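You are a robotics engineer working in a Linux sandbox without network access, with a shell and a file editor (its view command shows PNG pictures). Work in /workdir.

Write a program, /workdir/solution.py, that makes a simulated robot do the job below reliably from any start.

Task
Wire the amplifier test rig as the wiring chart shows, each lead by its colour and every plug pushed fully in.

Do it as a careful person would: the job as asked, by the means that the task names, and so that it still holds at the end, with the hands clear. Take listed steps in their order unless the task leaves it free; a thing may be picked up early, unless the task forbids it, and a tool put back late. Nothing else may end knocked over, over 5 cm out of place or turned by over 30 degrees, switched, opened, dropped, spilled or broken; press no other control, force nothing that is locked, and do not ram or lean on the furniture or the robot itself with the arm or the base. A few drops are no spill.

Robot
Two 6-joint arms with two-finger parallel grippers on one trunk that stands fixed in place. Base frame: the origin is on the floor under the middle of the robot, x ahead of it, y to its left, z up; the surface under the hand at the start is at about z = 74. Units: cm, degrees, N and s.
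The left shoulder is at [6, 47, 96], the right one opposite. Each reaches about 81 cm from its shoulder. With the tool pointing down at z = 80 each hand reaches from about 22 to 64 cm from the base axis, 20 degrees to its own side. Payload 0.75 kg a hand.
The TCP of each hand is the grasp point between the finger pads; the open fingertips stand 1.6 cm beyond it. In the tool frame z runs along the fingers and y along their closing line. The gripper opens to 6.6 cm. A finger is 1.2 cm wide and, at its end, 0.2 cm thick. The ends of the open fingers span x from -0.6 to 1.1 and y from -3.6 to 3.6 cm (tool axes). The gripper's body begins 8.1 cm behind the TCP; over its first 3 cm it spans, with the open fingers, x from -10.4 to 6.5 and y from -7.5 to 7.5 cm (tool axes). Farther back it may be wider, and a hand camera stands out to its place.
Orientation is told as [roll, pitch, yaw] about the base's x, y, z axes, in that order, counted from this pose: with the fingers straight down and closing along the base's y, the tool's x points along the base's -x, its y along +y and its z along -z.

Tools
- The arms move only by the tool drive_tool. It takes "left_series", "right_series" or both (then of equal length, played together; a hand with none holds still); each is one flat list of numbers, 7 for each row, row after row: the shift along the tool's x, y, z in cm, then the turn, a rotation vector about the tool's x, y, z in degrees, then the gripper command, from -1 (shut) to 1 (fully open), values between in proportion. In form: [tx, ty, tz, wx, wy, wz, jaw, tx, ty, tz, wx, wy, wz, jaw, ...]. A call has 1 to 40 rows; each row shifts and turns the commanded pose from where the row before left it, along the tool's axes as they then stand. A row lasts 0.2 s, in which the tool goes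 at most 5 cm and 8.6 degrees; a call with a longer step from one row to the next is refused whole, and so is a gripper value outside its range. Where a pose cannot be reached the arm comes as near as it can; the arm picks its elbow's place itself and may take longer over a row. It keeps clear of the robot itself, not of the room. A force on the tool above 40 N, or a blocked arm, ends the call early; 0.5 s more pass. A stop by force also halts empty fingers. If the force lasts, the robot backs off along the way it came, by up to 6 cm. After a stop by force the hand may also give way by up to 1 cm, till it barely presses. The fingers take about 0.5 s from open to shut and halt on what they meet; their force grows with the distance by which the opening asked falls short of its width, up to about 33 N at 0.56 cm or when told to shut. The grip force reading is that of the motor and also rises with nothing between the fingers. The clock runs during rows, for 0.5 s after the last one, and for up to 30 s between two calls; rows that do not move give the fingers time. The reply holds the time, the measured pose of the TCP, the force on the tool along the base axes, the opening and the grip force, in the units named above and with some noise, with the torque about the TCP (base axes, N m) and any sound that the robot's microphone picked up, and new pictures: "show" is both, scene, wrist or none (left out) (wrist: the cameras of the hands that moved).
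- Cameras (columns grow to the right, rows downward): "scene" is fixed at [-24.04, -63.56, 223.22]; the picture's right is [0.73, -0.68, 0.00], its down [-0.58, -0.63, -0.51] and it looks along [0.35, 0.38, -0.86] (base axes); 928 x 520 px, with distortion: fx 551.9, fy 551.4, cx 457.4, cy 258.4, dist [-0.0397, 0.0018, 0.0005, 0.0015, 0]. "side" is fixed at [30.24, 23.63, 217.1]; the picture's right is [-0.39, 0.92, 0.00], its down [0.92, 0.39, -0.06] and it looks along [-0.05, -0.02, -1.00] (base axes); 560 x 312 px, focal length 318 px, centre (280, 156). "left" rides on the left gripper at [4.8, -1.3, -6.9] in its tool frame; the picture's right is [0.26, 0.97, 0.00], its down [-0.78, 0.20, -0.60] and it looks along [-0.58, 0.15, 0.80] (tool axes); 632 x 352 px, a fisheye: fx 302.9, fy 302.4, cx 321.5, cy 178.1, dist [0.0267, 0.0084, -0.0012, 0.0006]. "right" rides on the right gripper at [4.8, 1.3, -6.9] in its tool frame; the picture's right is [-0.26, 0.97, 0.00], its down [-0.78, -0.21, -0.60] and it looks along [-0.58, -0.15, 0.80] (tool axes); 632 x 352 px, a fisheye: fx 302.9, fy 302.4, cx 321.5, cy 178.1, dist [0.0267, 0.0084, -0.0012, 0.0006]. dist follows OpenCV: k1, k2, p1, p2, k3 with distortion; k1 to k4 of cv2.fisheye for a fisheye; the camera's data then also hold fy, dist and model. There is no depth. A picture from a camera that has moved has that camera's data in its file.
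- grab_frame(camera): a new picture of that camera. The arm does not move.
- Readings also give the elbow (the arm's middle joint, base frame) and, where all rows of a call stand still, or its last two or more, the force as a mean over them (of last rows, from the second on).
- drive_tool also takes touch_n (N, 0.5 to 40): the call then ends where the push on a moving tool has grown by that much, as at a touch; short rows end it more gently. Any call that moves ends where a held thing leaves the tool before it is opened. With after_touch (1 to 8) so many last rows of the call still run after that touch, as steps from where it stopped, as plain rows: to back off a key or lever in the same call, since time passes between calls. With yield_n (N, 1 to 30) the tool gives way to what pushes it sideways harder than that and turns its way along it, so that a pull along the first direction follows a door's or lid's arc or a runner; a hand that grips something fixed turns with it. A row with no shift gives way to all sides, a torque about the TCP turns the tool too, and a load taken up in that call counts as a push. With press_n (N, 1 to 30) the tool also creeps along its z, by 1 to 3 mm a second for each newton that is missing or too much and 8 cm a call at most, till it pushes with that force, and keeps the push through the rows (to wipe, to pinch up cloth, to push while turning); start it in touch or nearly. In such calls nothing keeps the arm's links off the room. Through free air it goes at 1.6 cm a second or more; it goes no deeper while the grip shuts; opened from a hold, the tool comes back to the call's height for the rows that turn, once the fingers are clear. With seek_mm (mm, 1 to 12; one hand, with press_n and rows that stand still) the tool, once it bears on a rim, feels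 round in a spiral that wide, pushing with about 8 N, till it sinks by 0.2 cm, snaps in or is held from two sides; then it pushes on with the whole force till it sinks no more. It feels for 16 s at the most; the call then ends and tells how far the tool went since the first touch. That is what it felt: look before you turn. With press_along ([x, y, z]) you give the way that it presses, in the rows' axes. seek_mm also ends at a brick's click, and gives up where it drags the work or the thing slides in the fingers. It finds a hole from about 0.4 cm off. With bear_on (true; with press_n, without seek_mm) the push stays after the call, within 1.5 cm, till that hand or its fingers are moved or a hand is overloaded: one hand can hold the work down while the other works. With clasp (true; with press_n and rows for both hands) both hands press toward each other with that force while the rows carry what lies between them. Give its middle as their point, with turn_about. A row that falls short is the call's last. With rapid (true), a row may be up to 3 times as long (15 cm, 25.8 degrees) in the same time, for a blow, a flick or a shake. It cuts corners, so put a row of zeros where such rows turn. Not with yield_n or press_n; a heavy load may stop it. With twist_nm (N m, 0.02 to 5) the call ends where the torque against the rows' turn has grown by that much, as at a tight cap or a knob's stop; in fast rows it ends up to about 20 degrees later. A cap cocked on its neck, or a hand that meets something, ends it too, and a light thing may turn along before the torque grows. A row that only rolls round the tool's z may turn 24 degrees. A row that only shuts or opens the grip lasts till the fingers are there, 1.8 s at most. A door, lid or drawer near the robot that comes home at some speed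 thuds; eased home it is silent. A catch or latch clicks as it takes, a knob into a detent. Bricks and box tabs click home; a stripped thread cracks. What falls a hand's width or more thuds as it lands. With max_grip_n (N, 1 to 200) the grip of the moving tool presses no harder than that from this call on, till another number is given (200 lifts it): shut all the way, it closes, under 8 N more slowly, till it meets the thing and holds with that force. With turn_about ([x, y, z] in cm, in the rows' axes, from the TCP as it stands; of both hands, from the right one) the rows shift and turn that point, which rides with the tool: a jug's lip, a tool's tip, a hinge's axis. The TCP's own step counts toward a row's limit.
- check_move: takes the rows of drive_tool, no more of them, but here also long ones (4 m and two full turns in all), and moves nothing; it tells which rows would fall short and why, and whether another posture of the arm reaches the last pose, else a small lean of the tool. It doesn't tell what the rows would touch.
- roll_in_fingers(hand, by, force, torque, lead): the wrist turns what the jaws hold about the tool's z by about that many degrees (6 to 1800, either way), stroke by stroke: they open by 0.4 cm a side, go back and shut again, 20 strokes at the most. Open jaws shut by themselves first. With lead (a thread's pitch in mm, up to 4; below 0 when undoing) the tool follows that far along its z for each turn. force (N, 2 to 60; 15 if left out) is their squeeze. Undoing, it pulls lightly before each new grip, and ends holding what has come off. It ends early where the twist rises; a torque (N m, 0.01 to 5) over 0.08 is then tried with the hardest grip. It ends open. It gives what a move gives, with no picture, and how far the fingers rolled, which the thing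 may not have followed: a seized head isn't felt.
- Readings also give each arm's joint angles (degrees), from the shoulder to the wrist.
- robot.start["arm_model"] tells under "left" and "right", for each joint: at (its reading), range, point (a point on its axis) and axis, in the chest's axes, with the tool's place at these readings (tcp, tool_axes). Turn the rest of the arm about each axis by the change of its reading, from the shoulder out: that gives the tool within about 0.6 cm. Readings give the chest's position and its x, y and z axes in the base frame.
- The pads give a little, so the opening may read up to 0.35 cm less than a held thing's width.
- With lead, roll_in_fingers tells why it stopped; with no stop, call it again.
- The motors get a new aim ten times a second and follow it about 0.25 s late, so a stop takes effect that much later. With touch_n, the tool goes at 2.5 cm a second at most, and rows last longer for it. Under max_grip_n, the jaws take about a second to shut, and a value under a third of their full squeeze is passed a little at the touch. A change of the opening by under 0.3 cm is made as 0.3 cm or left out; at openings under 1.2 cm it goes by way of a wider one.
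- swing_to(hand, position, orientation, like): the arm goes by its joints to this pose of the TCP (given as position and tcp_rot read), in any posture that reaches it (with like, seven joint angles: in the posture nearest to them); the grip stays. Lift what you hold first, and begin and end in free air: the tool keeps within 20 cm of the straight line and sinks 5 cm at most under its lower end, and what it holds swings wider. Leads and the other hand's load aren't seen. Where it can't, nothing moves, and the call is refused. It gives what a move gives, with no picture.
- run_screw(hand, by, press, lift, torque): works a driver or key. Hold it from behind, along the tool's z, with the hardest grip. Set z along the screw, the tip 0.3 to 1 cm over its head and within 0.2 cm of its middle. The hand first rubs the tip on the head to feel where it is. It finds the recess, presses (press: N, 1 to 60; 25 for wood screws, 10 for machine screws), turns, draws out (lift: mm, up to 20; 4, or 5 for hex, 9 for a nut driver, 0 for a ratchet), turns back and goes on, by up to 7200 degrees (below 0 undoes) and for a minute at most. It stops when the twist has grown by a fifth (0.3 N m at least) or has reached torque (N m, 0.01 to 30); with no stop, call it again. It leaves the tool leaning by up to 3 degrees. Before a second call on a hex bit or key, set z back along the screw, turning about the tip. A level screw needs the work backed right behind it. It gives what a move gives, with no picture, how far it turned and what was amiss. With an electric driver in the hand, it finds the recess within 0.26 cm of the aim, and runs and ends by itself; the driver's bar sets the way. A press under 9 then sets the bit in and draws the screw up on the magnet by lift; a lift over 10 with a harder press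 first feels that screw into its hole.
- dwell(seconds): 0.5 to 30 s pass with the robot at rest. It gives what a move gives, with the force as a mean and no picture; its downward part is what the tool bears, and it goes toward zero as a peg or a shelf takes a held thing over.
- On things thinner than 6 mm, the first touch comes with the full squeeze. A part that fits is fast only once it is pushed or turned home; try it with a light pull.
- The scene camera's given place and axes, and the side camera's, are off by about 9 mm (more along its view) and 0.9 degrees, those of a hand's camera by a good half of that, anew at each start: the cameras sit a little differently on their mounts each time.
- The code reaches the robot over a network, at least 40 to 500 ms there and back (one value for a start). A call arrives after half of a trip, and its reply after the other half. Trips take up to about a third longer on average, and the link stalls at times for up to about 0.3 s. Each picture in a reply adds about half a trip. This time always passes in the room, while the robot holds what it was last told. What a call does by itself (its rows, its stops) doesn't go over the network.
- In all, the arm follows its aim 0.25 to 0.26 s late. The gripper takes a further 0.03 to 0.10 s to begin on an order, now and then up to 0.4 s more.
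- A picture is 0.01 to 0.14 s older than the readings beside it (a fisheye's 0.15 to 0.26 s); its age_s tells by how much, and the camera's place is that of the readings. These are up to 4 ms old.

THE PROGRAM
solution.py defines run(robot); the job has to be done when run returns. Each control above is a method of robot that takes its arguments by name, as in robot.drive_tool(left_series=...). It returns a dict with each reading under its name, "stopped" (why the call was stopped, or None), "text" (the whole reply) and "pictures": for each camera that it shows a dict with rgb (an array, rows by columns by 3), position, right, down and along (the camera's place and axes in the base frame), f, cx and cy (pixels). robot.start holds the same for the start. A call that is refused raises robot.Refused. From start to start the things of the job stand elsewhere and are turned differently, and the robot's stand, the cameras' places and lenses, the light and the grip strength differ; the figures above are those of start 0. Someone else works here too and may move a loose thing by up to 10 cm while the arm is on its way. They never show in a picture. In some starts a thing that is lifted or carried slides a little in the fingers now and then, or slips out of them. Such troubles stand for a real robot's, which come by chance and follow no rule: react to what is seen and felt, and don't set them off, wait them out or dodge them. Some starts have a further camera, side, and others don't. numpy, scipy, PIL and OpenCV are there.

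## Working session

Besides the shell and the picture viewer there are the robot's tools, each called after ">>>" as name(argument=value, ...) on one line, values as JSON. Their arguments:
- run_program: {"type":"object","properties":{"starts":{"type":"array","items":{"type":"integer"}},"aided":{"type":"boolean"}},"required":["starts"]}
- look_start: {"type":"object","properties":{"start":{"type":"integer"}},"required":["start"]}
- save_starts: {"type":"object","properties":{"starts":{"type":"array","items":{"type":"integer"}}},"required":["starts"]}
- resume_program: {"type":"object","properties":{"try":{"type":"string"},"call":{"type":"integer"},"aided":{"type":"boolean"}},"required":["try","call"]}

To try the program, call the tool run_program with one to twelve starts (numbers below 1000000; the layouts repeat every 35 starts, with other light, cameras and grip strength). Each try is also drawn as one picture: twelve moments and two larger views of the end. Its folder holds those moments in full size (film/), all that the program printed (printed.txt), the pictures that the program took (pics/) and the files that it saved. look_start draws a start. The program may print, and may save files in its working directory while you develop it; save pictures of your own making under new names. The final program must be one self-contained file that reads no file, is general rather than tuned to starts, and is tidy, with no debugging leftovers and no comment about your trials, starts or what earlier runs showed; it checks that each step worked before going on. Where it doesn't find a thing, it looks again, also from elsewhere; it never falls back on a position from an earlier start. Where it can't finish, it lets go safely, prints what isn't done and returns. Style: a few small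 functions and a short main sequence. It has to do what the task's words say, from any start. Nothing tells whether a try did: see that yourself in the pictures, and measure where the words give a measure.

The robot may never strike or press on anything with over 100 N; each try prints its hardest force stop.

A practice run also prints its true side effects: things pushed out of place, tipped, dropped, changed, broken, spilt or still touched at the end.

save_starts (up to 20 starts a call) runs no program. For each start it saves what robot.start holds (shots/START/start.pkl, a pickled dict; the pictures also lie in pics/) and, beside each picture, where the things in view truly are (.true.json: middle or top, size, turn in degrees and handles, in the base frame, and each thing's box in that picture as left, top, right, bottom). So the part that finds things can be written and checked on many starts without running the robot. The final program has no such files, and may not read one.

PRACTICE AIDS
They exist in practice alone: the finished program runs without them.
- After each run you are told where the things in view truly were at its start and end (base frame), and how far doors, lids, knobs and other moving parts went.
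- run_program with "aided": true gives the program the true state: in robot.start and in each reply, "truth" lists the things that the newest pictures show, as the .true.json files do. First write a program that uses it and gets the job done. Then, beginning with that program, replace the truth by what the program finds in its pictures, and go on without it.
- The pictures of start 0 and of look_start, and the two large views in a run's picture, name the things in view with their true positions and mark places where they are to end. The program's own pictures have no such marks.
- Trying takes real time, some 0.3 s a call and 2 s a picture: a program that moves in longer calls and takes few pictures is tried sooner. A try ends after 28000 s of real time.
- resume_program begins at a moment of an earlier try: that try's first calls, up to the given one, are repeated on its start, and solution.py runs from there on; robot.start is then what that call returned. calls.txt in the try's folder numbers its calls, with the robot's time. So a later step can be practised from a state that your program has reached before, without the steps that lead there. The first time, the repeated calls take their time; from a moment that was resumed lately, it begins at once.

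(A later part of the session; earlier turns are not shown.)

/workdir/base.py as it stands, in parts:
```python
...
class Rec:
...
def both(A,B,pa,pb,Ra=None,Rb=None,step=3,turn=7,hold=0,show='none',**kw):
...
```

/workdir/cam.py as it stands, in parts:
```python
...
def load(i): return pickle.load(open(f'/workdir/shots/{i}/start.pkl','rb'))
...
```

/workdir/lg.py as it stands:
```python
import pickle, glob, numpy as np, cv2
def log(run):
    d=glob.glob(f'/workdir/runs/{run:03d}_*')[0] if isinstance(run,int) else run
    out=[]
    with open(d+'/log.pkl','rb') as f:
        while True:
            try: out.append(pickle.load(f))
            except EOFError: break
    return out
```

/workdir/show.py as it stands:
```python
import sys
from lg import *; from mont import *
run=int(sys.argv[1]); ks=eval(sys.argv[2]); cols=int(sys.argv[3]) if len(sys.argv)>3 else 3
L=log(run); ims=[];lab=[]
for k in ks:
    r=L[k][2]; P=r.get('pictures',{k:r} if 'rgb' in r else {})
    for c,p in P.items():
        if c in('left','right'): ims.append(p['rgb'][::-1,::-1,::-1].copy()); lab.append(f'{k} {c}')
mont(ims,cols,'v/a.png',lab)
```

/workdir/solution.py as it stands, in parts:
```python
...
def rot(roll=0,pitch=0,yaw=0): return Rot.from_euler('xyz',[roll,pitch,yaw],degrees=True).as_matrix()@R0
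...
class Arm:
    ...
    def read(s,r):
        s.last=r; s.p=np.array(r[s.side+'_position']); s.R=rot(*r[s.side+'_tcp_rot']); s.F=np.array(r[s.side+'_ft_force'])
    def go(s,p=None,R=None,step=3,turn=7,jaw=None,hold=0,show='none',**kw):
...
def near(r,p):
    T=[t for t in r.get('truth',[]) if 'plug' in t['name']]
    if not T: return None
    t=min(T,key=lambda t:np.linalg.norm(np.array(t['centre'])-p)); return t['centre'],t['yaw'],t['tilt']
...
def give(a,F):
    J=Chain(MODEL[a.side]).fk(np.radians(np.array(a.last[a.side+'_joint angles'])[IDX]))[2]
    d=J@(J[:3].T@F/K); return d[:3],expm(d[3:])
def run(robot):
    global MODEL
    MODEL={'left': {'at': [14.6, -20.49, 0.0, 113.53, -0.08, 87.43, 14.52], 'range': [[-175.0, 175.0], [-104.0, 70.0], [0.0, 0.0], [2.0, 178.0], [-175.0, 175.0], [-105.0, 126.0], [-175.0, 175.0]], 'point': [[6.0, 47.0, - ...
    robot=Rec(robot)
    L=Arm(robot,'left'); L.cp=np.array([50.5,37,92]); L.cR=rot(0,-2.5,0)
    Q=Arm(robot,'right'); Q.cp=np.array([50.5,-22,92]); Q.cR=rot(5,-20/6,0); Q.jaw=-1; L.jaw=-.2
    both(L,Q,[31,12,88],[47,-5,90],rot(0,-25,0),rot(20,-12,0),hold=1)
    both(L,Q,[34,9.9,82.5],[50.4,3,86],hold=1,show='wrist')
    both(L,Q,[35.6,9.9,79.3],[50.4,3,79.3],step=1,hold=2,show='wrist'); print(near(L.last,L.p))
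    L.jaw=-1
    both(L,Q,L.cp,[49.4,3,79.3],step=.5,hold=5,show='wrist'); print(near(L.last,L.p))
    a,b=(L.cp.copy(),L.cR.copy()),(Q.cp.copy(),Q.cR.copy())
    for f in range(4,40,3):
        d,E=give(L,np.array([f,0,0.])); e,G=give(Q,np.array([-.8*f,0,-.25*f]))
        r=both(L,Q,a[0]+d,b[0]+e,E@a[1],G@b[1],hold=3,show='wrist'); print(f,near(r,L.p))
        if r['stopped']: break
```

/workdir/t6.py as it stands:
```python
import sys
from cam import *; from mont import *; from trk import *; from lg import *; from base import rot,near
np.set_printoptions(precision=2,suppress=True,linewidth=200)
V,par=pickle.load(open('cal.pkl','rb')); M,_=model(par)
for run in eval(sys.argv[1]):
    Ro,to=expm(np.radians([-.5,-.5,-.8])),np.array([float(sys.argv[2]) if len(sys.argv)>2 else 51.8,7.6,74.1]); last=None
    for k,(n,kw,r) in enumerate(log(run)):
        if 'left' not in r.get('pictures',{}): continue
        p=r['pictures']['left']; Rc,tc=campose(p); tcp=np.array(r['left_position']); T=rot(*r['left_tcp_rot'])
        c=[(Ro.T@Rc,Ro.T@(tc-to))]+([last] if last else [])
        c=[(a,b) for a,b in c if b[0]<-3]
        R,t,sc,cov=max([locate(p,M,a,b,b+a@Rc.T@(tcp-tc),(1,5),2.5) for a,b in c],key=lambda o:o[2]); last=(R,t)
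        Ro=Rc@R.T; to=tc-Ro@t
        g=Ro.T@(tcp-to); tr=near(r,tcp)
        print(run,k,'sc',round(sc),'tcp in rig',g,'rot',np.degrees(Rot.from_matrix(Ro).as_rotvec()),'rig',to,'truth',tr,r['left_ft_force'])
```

>>> resume_program(try="016_start0", call=47, aided=true)

```text
start 0: the program ran to its end; ended at 114 s after 11 calls; force stops 1, the hardest at 40 N; side effects: rig black lead a is still touched; rig is still touched; picture: runs/017_start0/film.png
truly, at the start (base frame, cm): patch lead middle [36.1, 70.9, 74.2]; banana plug middle [36.5, 59.5, 74.6], turned -168.0 degrees; banana plug middle [40.2, 60.3, 74.6], turned -168.0 degrees; patch lead middle [23.2, 85.1, 74.2]; banana plug middle [26.0, 74.1, 74.6], turned -156.0 degrees; banana plug middle [29.4, 75.7, 74.6], turned -156.0 degrees; patch lead middle [32.1, 69.8, 74.4]; banana plug middle [29.0, 58.7, 74.6], turned 178.0 degrees; banana plug middle [32.8, 58.6, 74.6], turned 178.0 degrees; patch lead middle [34.0, -70.1, 74.2]; jack plug middle [35.7, -60.9, 74.6], turned 8.0 degrees; jack plug middle [39.5, -60.4, 74.6], turned 8.0 degrees; patch lead middle [25.6, -58.8, 74.2]; banana plug middle [24.3, -47.5, 74.6], turned -3.0 degrees; banana plug middle [28.1, -47.7, 74.6], turned -3.0 degrees; patch lead middle [43.2, -60.8, 74.2]
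truly, at the end (base frame, cm): patch lead middle [36.1, 70.9, 74.2]; banana plug middle [40.2, 60.3, 74.6], turned -168.0 degrees; patch lead middle [23.2, 85.1, 74.2]; patch lead middle [25.5, 15.7, 75.0]; banana plug middle [36.3, 10.2, 78.2], turned -88.0 degrees; banana plug middle [34.7, 25.7, 74.6], turned -45.0 degrees; patch lead middle [34.0, -70.1, 74.2]; jack plug middle [35.7, -60.9, 74.6], turned 8.0 degrees; jack plug middle [39.5, -60.4, 74.6], turned 8.0 degrees; patch lead middle [25.6, -58.8, 74.2]; banana plug middle [24.3, -47.5, 74.6], turned -3.0 degrees; banana plug middle [28.1, -47.7, 74.6], turned -3.0 degrees; patch lead middle [43.2, -60.8, 74.2]; banana plug middle [41.2, -49.6, 74.6], turned 0.0 degrees; banana plug middle [45.0, -49.6, 74.6], turned 0.0 degrees; amplifier test rig middle [43.2, 7.3, 78.8], turned -90.0 degrees
96.8 cmd [34.   9.9 82.5] err [-0.14  0.18  0.45] rerr [-0.2 -0.4  0.3] F [-6.9 11.3  4.2] w 2.59 
r 96.8 cmd [50.4  3.  86. ] err [ 0.27 -0.48 -0.5 ] rerr [-1.1 -0.3 -0. ] F [-19.8 -22.2  -1. ] w 0.0 
l 99.5 cmd [35.6  9.9 79.3] err [-0.09  0.15  0.53] rerr [-0.2 -0.4  0.3] F [-6.99, 11.0, 4.56] w 2.59 
r 99.5 cmd [50.4  3.  79.3] err [ 0.33 -0.37 -0.05] rerr [-0.9 -0.6 -0.2] F [4.09, 3.79, 4.74] w 0.0 
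([36.2, 10.2, 78.3], -90.0, 91)
l 101.8 cmd [35.6  9.9 79.3] err [0.03 0.37 0.48] rerr [ 0.2 -0.4  0.8] F [-8.3, 12.35, 5.67] w 1.02 
r 101.8 cmd [49.4  3.  79.3] err [ 0.93 -0.8  -1.18] rerr [-1.1 -0.7 -0.3] F [26.47, 24.68, -1.07] w 0.0 
([36.3, 10.1, 78.3], -88.0, 92)
l 103.6 cmd [36.02 10.04 79.46] err [-0.39  0.24  0.31] rerr [0.3 0.1 0.4] F [-9.42, 8.87, 6.9] w 1.02 
r 103.6 cmd [48.76  3.27 78.82] err [ 1.55 -1.07 -0.66] rerr [-0.6 -1.6 -0.6] F [13.45, 7.4, -0.37] w 0.0 
4 ([36.3, 10.1, 78.2], -88.0, 92)
l 105.3 cmd [36.34 10.15 79.59] err [-0.7   0.12  0.18] rerr [0.2 0.3 0.7] F [-13.41, 12.3, 6.79] w 1.02 
r 105.3 cmd [48.27  3.48 78.46] err [ 2.02 -1.27 -0.29] rerr [-0.5 -2.2 -0.5] F [7.17, -1.43, -0.2] w 0.0 
7 ([36.3, 10.1, 78.2], -87.0, 92)
l 107.0 cmd [36.66 10.26 79.71] err [-1.02 -0.    0.06] rerr [0.2 0.6 0.5] F [-16.51, 12.62, 7.06] w 1.02 
r 107.0 cmd [47.79  3.68 78.1 ] err [ 2.5  -1.48  0.06] rerr [-0.3 -2.7 -0.9] F [6.79, -4.78, 0.22] w 0.0 
10 ([36.3, 10.1, 78.2], -87.0, 92)
l 108.8 cmd [36.97 10.37 79.83] err [-1.32 -0.11 -0.06] rerr [0.3 0.8 0.3] F [-17.27, 7.77, 7.9] w 1.02 
r 108.8 cmd [47.31  3.89 77.75] err [ 2.97 -1.69  0.41] rerr [-0.2 -3.1 -1.2] F [9.28, -4.85, 0.63] w 0.0 
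13 ([36.3, 10.1, 78.2], -87.0, 92)
l 110.5 cmd [37.29 10.48 79.96] err [-1.64 -0.22 -0.2 ] rerr [ 0.4  1.1 -0. ] F [-21.8, 11.25, 8.28] w 1.02 
r 110.5 cmd [46.82  4.09 77.39] err [ 3.46 -1.89  0.76] rerr [-0.  -3.7 -1.4] F [9.37, -6.81, 2.25] w 0.0 
16 ([36.3, 10.1, 78.2], -87.0, 92)
l 112.2 cmd [37.6  10.58 80.08] err [-1.93 -0.31 -0.32] rerr [0.3 1.4 0.2] F [-21.93, 9.61, 6.47] w 1.02 
r 112.2 cmd [46.34  4.29 77.03] err [ 3.92 -2.08  1.09] rerr [ 0.  -4.  -1.6] F [4.72, -14.61, 4.08] w 0.0 
19 ([36.3, 10.1, 78.2], -87.0, 92)
l 113.8 cmd [37.92 10.69 80.21] err [-2.22 -0.33 -0.49] rerr [ 0.7  1.8 -0.3] F [-25.45, 11.78, 6.19] w 1.02 stopped in row 4 (right hand): the force
r 113.8 cmd [45.85  4.5  76.68] err [ 4.59 -2.45  1.37] rerr [ 0.1 -4.8 -1.6] F [29.99, 10.3, 6.66] w 0.0 stopped in row 4 (right hand): the force
22 ([36.3, 10.2, 78.2], -88.0, 92)
```

```bash
cd /workdir; sed -i 's/Ro,to=expm(np.radians(\[-.5,-1.3,-.1\])),np.array(\[51.8,7.6,74.1\]); last=None/Ro,to=expm(np.radians([-.5,-.5,-.8])),np.array([float(sys.argv[2]) if len(sys.argv)>2 else 51.8,7.6,74.1]); last=None/' t6.py; python t6.py "(17,)" 38.2 | cut -c1-170; python show.py 17 "[2,3,10]" 2; python - <<'E'
from lg import *
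for n,kw,r in log(17)[1:]:
    print([t for t in r.get('truth',[]) if 'rig' in t['name']])
E
```

```text
[]
[]
[]
[]
[]
[]
[]
[]
[]
[]
[]Traceback (most recent call last):
  File "/workdir/t6.py", line 12, in <module>
    R,t,sc,cov=max([locate(p,M,a,b,b+a@Rc.T@(tcp-tc),(1,5),2.5) for a,b in c],key=lambda o:o[2]); last=(R,t)
               ~~~^^^^^^^^^^^^^^^^^^^^^^^^^^^^^^^^^^^^^^^^^^^^^^^^^^^^^^^^^^^^^^^^^^^^^^^^^^^^^^
ValueError: max() iterable argument is empty
```

View /workdir/v/a.png

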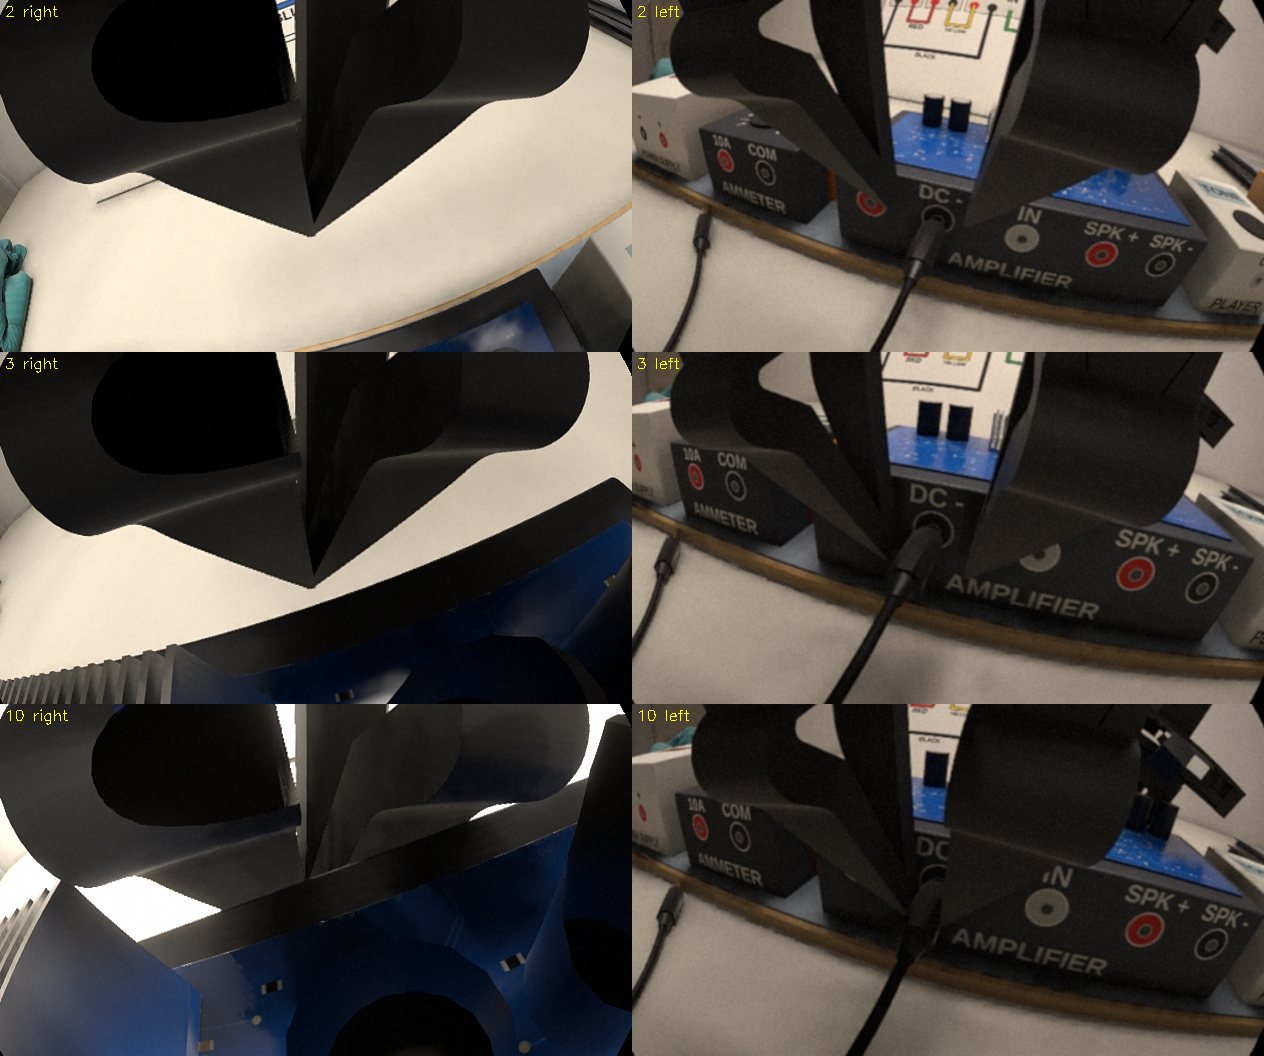

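```bash
cd /workdir; python - <<'E'
s=open('solution.py').read()
i=s.index("    L=Arm(robot,'left'); L.cp=np.array([50.5")
s=s[:i]+'''    L=Arm(robot,'left'); L.jaw=-1
    a=(np.array([35.6,9.9,79.3]),rot(0,-25,0))
    d,E=give(L,np.array([16,0,0.])); L.cp=np.array([37.29,10.48,79.96]); L.cR=E@a[1]
    for f in range(19,70,3):
        d,E=give(L,np.array([f,0,0.]))
        r=L.go(a[0]+d,E@a[1],hold=5,show='wrist'); print('   ',f,near(r,L.p),r.get('left_mean force'),r['right_position'],r['right_ft_force'])
        if r['stopped']: break
    L.go(L.cp,hold=2,show='wrist')
'''
open('solution.py','w').write(s)
s=open('t6.py').read().replace("c=[(a,b) for a,b in c if b[0]<-3]","c=[(a,b) for a,b in c if b[0]<-3]\n        if not c: continue")
open('t6.py','w').write(s)
E
```

```text
(no output)
```

>>> resume_program(try="017_start0", call=56, aided=true)

```text
start 0: the program ran to its end; ended at 138 s after 14 calls; force stops 1, the hardest at 40 N; side effects: rig black lead a is still touched; rig is still touched; picture: runs/018_start0/film.png
truly, at the start (base frame, cm): patch lead middle [36.1, 70.9, 74.2]; banana plug middle [36.5, 59.5, 74.6], turned -168.0 degrees; banana plug middle [40.2, 60.3, 74.6], turned -168.0 degrees; patch lead middle [23.2, 85.1, 74.2]; banana plug middle [26.0, 74.1, 74.6], turned -156.0 degrees; banana plug middle [29.4, 75.7, 74.6], turned -156.0 degrees; patch lead middle [32.1, 69.8, 74.4]; banana plug middle [29.0, 58.7, 74.6], turned 178.0 degrees; banana plug middle [32.8, 58.6, 74.6], turned 178.0 degrees; patch lead middle [34.0, -70.1, 74.2]; jack plug middle [35.7, -60.9, 74.6], turned 8.0 degrees; jack plug middle [39.5, -60.4, 74.6], turned 8.0 degrees; patch lead middle [25.6, -58.8, 74.2]; banana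 plug middle [24.3, -47.5, 74.6], turned -3.0 degrees; banana plug middle [28.1, -47.7, 74.6], turned -3.0 degrees; patch lead middle [43.2, -60.8, 74.2]
truly, at the end (base frame, cm): patch lead middle [36.1, 70.9, 74.2]; banana plug middle [40.2, 60.3, 74.6], turned -168.0 degrees; patch lead middle [23.2, 85.1, 74.2]; patch lead middle [25.8, 15.6, 75.1]; banana plug middle [37.1, 10.1, 78.3], turned -89.0 degrees; banana plug middle [34.7, 25.7, 74.6], turned -47.0 degrees; patch lead middle [34.0, -70.1, 74.2]; jack plug middle [35.7, -60.9, 74.6], turned 8.0 degrees; jack plug middle [39.5, -60.4, 74.6], turned 8.0 degrees; patch lead middle [25.6, -58.8, 74.2]; banana plug middle [24.3, -47.5, 74.6], turned -3.0 degrees; banana plug middle [28.1, -47.7, 74.6], turned -3.0 degrees; patch lead middle [43.2, -60.8, 74.2]; banana plug middle [41.2, -49.6, 74.6], turned 0.0 degrees; banana plug middle [45.0, -49.6, 74.6], turned 0.0 degrees; amplifier test rig middle [43.3, 7.2, 78.8], turned -90.0 degrees
-88.0, 91) [-27.96, 15.09, 4.41] [50.26, 2.23, 78.13] [12.4, -4.9, 2.4]
left t 118.7 cmd [38.56 10.92 80.46] err [-2.23 -0.55 -0.6 ] rerr [ 0.3  1.3 -0.6] F [-25.3  12.8   3.7] w 1.02 None
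    28 ([36.9, 10.2, 78.3], -89.0, 90) [-25.24, 12.36, 3.04] [50.26, 2.24, 78.13] [12.3, -4.3, 2.0]
left t 120.7 cmd [38.86 11.06 80.6 ] err [-2.52 -0.7  -0.75] rerr [ 0.6  1.7 -1.1] F [-28.9  13.3   3.3] w 1.02 None
    31 ([36.9, 10.2, 78.3], -89.0, 90) [-29.47, 14.19, 3.45] [50.26, 2.23, 78.13] [15.0, -2.1, 2.6]
left t 122.8 cmd [39.18 11.17 80.73] err [-2.82 -0.81 -0.88] rerr [ 0.6  2.  -1.3] F [-30.   12.3   1.2] w 1.02 None
    34 ([36.9, 10.2, 78.3], -89.0, 90) [-31.07, 12.03, 3.0] [50.27, 2.23, 78.12] [14.7, -1.8, 2.1]
left t 124.8 cmd [39.5  11.27 80.86] err [-3.07 -0.92 -1.01] rerr [ 0.7  2.2 -1.4] F [-33.4  14.5   2.2] w 1.02 None
    37 ([36.9, 10.2, 78.3], -89.0, 90) [-33.74, 15.03, 1.9] [50.27, 2.23, 78.12] [15.6, -0.9, 1.9]
left t 126.8 cmd [39.82 11.39 80.99] err [-3.25 -1.02 -1.12] rerr [ 0.5  2.5 -1.4] F [-30.    5.5   1.3] w 1.02 None
    40 ([36.9, 10.2, 78.3], -89.0, 90) [-30.17, 5.99, 1.41] [50.27, 2.23, 78.12] [15.8, -0.9, 2.2]
left t 128.8 cmd [40.14 11.52 81.12] err [-3.5  -1.15 -1.25] rerr [ 0.7  2.6 -1.7] F [-31.4   6.6   0.4] w 1.02 None
    43 ([36.9, 10.2, 78.3], -89.0, 90) [-31.49, 6.41, 0.03] [50.27, 2.23, 78.12] [15.8, -0.3, 2.4]
left t 130.8 cmd [40.45 11.63 81.25] err [-3.62 -1.28 -1.36] rerr [ 0.6  2.8 -2. ] F [-33.4   6.2  -1.7] w 1.02 None
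    46 ([37.1, 10.2, 78.3], -90.0, 90) [-32.78, 6.98, -1.88] [50.39, 2.16, 78.12] [19.2, 1.4, 1.1]
left t 132.9 cmd [40.77 11.76 81.39] err [-3.86 -1.39 -1.45] rerr [ 0.8  3.  -2.1] F [-36.3  11.7  -4.1] w 1.02 None
    49 ([37.1, 10.2, 78.3], -90.0, 89) [-35.97, 12.09, -3.57] [50.4, 2.16, 78.11] [18.5, 1.7, 1.9]
left t 134.9 cmd [41.09 11.89 81.52] err [-4.09 -1.53 -1.54] rerr [ 0.9  3.  -2.3] F [-36.6   5.8  -2.1] w 1.02 None
    52 ([37.1, 10.2, 78.3], -90.0, 89) [-35.93, 6.71, -2.45] [50.41, 2.15, 78.1] [19.3, 2.0, 1.4]
left t 136.2 cmd [41.41 12.01 81.66] err [-4.45 -1.66 -1.73] rerr [ 1.1  3.6 -2.8] F [-2.5  3.4  0.6] w 1.02 stopped in row 3 (left hand): the force on the tool passed its limit at 40 N (the readings are from after the stop); the commanded pose is now the measured one
    55 ([37.1, 10.2, 78.3], -90.0, 90) [-38.97, 9.41, -1.82] [50.44, 2.15, 78.08] [14.5, 14.6, 0.2]
left t 137.6 cmd [41.41 12.01 81.66] err [-4.45 -1.67 -1.72] rerr [ 0.9  3.4 -2.6] F [ 0.2 -0.4  0.3] w 1.02 None
```

```bash
cd /workdir; python t6.py "(17,18)" 38.2 | cut -c1-170
```

```text
17 2 sc 255 tcp in rig [-4.59  2.14  9.18] rot [-0.44 -0.43 -0.62] rig [38.49  7.82 73.82] truth ([36.2, 10.2, 78.3], -90.0, 91) [-6.9, 11.3, 4.2]
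17 3 sc 181 tcp in rig [-3.01  2.03  5.95] rot [-0.44 -0.16 -0.52] rig [38.52  7.94 73.9 ] truth ([36.2, 10.2, 78.3], -90.0, 91) [-7.2, 11.1, 5.2]
17 4 sc 182 tcp in rig [-2.87  2.3   5.94] rot [-0.4  -0.3  -0.47] rig [38.51  7.9  73.88] truth ([36.3, 10.1, 78.3], -88.0, 92) [-8.6, 12.4, 5.4]
17 5 sc 192 tcp in rig [-2.87  2.32  5.95] rot [-0.42 -0.45 -0.47] rig [38.52  7.9  73.86] truth ([36.3, 10.1, 78.2], -88.0, 92) [-9.7, 9.6, 7.5]
17 6 sc 184 tcp in rig [-2.83  2.32  5.93] rot [-0.39 -0.57 -0.48] rig [38.51  7.88 73.88] truth ([36.3, 10.1, 78.2], -87.0, 92) [-13.3, 13.0, 7.1]
17 7 sc 190 tcp in rig [-2.84  2.32  5.93] rot [-0.4  -0.49 -0.48] rig [38.51  7.88 73.88] truth ([36.3, 10.1, 78.2], -87.0, 92) [-16.7, 11.8, 7.2]
17 8 sc 185 tcp in rig [-2.83  2.31  5.93] rot [-0.42 -0.6  -0.5 ] rig [38.52  7.88 73.88] truth ([36.3, 10.1, 78.2], -87.0, 92) [-18.0, 7.7, 8.6]
17 9 sc 189 tcp in rig [-2.84  2.31  5.93] rot [-0.42 -0.53 -0.5 ] rig [38.52  7.88 73.88] truth ([36.3, 10.1, 78.2], -87.0, 92) [-21.4, 11.1, 7.7]
17 10 sc 179 tcp in rig [-2.84  2.32  5.93] rot [-0.42 -0.36 -0.51] rig [38.52  7.88 73.86] truth ([36.3, 10.1, 78.2], -87.0, 92) [-22.3, 9.4, 7.2]
17 11 sc 185 tcp in rig [-2.84  2.31  5.91] rot [-0.22 -0.04 -0.73] rig [38.51  7.99 73.82] truth ([36.3, 10.2, 78.2], -88.0, 92) [-2.5, 4.8, 1.2]
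18 0 sc 191 tcp in rig [-2.86  2.34  5.91] rot [-0.41 -0.45 -0.52] rig [38.52  7.88 73.87] truth ([36.3, 10.1, 78.2], -87.0, 92) [-21.5, 11.6, 8.8]
18 1 sc 185 tcp in rig [-2.85  2.33  5.92] rot [-0.41 -0.37 -0.51] rig [38.52  7.89 73.86] truth ([36.3, 10.1, 78.2], -87.0, 92) [-21.7, 9.5, 6.5]
18 2 sc 186 tcp in rig [-2.82  2.33  5.91] rot [-0.42 -0.31 -0.52] rig [38.51  7.9  73.86] truth ([36.3, 10.1, 78.2], -87.0, 92) [-23.5, 8.3, 5.7]
18 3 sc 188 tcp in rig [-2.55  2.33  5.94] rot [-0.46 -0.51 -0.52] rig [38.52  7.9  73.86] truth ([36.5, 10.2, 78.3], -88.0, 91) [-28.3, 16.0, 5.6]
18 4 sc 184 tcp in rig [-2.12  2.38  6.01] rot [-0.42 -0.49 -0.56] rig [38.47  7.93 73.89] truth ([36.9, 10.2, 78.3], -89.0, 90) [-25.3, 12.8, 3.7]
18 5 sc 178 tcp in rig [-2.17  2.37  6.01] rot [-0.42 -0.59 -0.57] rig [38.54  7.93 73.88] truth ([36.9, 10.2, 78.3], -89.0, 90) [-28.9, 13.3, 3.3]
18 6 sc 177 tcp in rig [-2.17  2.37  6.01] rot [-0.42 -0.36 -0.55] rig [38.54  7.93 73.87] truth ([36.9, 10.2, 78.3], -89.0, 90) [-30.0, 12.3, 1.2]
18 7 sc 180 tcp in rig [-2.1   2.35  6.  ] rot [-0.43 -0.49 -0.59] rig [38.56  7.93 73.88] truth ([36.9, 10.2, 78.3], -89.0, 90) [-33.4, 14.5, 2.2]
18 8 sc 175 tcp in rig [-1.93  2.36  6.03] rot [-0.45 -0.54 -0.62] rig [38.53  7.94 73.88] truth ([36.9, 10.2, 78.3], -89.0, 90) [-30.0, 5.5, 1.3]
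18 9 sc 172 tcp in rig [-1.86  2.36  6.03] rot [-0.49 -0.52 -0.62] rig [38.53  7.94 73.87] truth ([36.9, 10.2, 78.3], -89.0, 90) [-31.4, 6.6, 0.4]
18 10 sc 171 tcp in rig [-1.83  2.37  6.02] rot [-0.45 -0.6  -0.89] rig [38.68  7.91 73.9 ] truth ([37.1, 10.2, 78.3], -90.0, 90) [-33.4, 6.2, -1.7]
18 11 sc 168 tcp in rig [-1.77  2.39  6.06] rot [-0.43 -0.3  -0.87] rig [38.67  7.91 73.9 ] truth ([37.1, 10.2, 78.3], -90.0, 89) [-36.3, 11.7, -4.1]
18 12 sc 166 tcp in rig [-1.69  2.39  6.13] rot [-0.41 -0.17 -0.91] rig [38.67  7.9  73.87] truth ([37.1, 10.2, 78.3], -90.0, 89) [-36.6, 5.8, -2.1]
18 13 sc 169 tcp in rig [-1.68  2.38  6.09] rot [-0.42  0.01 -0.99] rig [38.6   7.9  73.86] truth ([37.1, 10.2, 78.3], -90.0, 90) [-2.5, 3.4, 0.6]
18 14 sc 167 tcp in rig [-1.67  2.38  6.05] rot [-0.42 -0.13 -0.88] rig [38.61  7.89 73.91] truth ([37.1, 10.1, 78.3], -89.0, 90) [0.2, -0.4, 0.3]
```

```bash
cd /workdir
python - <<'E'
import json,glob,numpy as np,collections
names=collections.Counter()
for i in range(35):
    T={}
    for f in glob.glob(f'shots/{i}/pics/*.true.json'):
        for t in json.load(open(f))['things']:
            names[t['name']]+=1
            T[(t['name'],tuple(t['centre']))]=t
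    P=[t for t in T.values() if 'plug' in t['name']]; O=[t for t in T.values() if 'plug' not in t['name'] and 'lead' not in t['name']]
    print(i,[(t['name'][:9],t['centre'],t.get('yaw'),t.get('size')) for t in O],len(P),' '.join(f"{t['centre'][0]:.0f},{t['centre'][1]:.0f},{t['yaw']:.0f}" for t in sorted(P,key=lambda t:-t['centre'][1])[::2]), sorted(set(t['centre'][2] for t in P)))
print(names)
E
```

```text
0 [] 10 29,76,-156 40,60,-168 29,59,178 24,-48,-3 40,-60,8 [74.6]
1 [] 10 46,65,150 35,64,-179 33,53,-166 26,-63,0 37,-64,18 [74.6]
2 [] 10 37,67,-166 42,66,-167 32,57,-174 28,-52,6 34,-63,-10 [74.6]
3 [] 10 29,61,-157 42,59,-178 38,57,171 26,-62,-16 34,-66,-14 [74.6]
4 [] 10 40,73,169 25,69,180 31,60,149 34,-50,-3 38,-51,-3 [74.6]
5 [] 10 41,60,160 39,52,-157 29,51,-156 34,-63,-13 27,-69,-16 [74.6]
6 [] 10 35,63,158 38,62,158 31,55,-149 29,-62,-12 25,-65,9 [74.6]
7 [] 10 24,61,-154 38,54,145 25,44,180 29,-67,-3 21,-68,-4 [74.6]
8 [] 10 35,69,176 20,66,157 25,57,146 24,-55,5 28,-56,0 [74.6]
9 [] 10 40,69,-166 25,67,-143 34,53,-154 21,-54,-15 28,-57,-1 [74.6]
10 [] 10 43,69,-172 41,55,145 44,53,145 26,-60,-10 38,-60,3 [74.6]
11 [] 10 26,67,-147 43,65,157 37,56,159 29,-56,-15 21,-59,10 [74.6]
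12 [] 10 20,60,173 37,58,151 24,53,156 30,-60,-18 26,-67,17 [74.6]
13 [] 10 48,59,-179 29,57,-158 36,51,167 32,-63,18 33,-70,-9 [74.6]
14 [] 10 40,79,154 35,74,-163 41,68,-159 25,-41,-24 38,-45,21 [74.6]
15 [] 10 43,68,-143 19,62,178 38,52,-149 32,-56,4 32,-64,5 [74.6]
16 [] 10 27,63,152 39,59,169 35,47,-157 24,-59,-3 34,-69,-1 [74.6]
17 [] 10 34,72,170 48,68,-176 40,63,-173 29,-52,12 37,-57,11 [74.6]
18 [] 10 42,64,148 35,57,-159 44,53,-156 38,-69,19 25,-70,6 [74.6]
19 [] 10 44,56,-174 32,49,-163 40,46,-161 39,-65,13 38,-74,6 [74.6]
20 [] 10 44,61,178 37,54,158 25,54,-173 28,-62,11 32,-67,-1 [74.6]
21 [] 10 26,64,169 36,51,-166 42,48,174 29,-61,4 38,-68,4 [74.6]
22 [] 10 45,65,-163 30,63,-174 34,54,-148 22,-54,-17 30,-62,12 [74.6]
23 [] 10 47,65,172 42,64,177 43,57,172 34,-56,-12 26,-60,-28 [74.6]
24 [] 10 41,71,-153 39,68,-146 26,56,159 23,-58,-7 32,-64,16 [74.6]
25 [] 10 25,70,-168 29,58,-152 38,56,-165 32,-58,11 20,-60,-1 [74.6]
26 [] 10 45,72,-162 28,66,-150 34,62,173 29,-52,-8 21,-57,-19 [74.6]
27 [] 10 34,69,153 29,63,-159 40,58,159 30,-50,12 38,-52,-4 [74.6]
28 [] 10 46,66,-161 23,60,-179 37,50,161 24,-63,9 32,-64,-5 [74.6]
29 [] 10 38,63,179 28,62,-173 35,55,-171 37,-56,29 26,-59,-6 [74.6]
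30 [] 10 42,71,-174 29,69,159 24,64,-164 29,-60,12 24,-62,1 [74.6]
31 [] 10 44,62,171 27,50,172 37,48,163 27,-68,-2 34,-68,22 [74.6]
32 [] 10 26,74,154 43,70,170 33,61,-170 26,-58,-22 35,-60,-2 [74.6]
33 [] 10 36,80,-178 46,78,161 34,67,157 28,-46,0 37,-51,22 [74.6]
34 [] 10 22,71,179 37,68,-165 32,56,158 27,-55,11 15,-62,-10 [74.6]
Counter({'banana plug': 1120, 'patch lead': 840, 'jack plug': 280})
```

```bash
cd /workdir; cat base.py > solution.py; cat >> solution.py <<'E'
def run(robot):
    robot=Rec(robot)
    L=Arm(robot,'left'); Q=Arm(robot,'right')
    def m(p,r,jaw=1,show='wrist'):
        L.jaw=Q.jaw=jaw
        both(L,Q,p,[p[0],-p[1],p[2]],rot(*r),rot(-r[0],r[1],-r[2]),step=4,turn=8,hold=2,show=show)
    m([35,32,99],(0,-5,0))
    m([42,22,93],(0,-15,-10))
    m([40,26,93],(0,-10,45),0)
    m([40,20,92],(0,-10,-45),-1)
    m([35,16,85],(-15,-25,0),0)
    m([38,30,82],(0,-25,0),-.68)
    m([36,36,88],(15,-10,0),1)
    m([26,50,96],(0,15,0),1)
    m([26,62,92],(0,15,0),1)
    m([33,62,92],(0,10,-90),1)
    m([33,62,84],(0,-15,-90),0)
    m([36,45,90],(0,-15,-60),0)
    robot.grab_frame(camera='scene')
E
```

```text
(no output)
```

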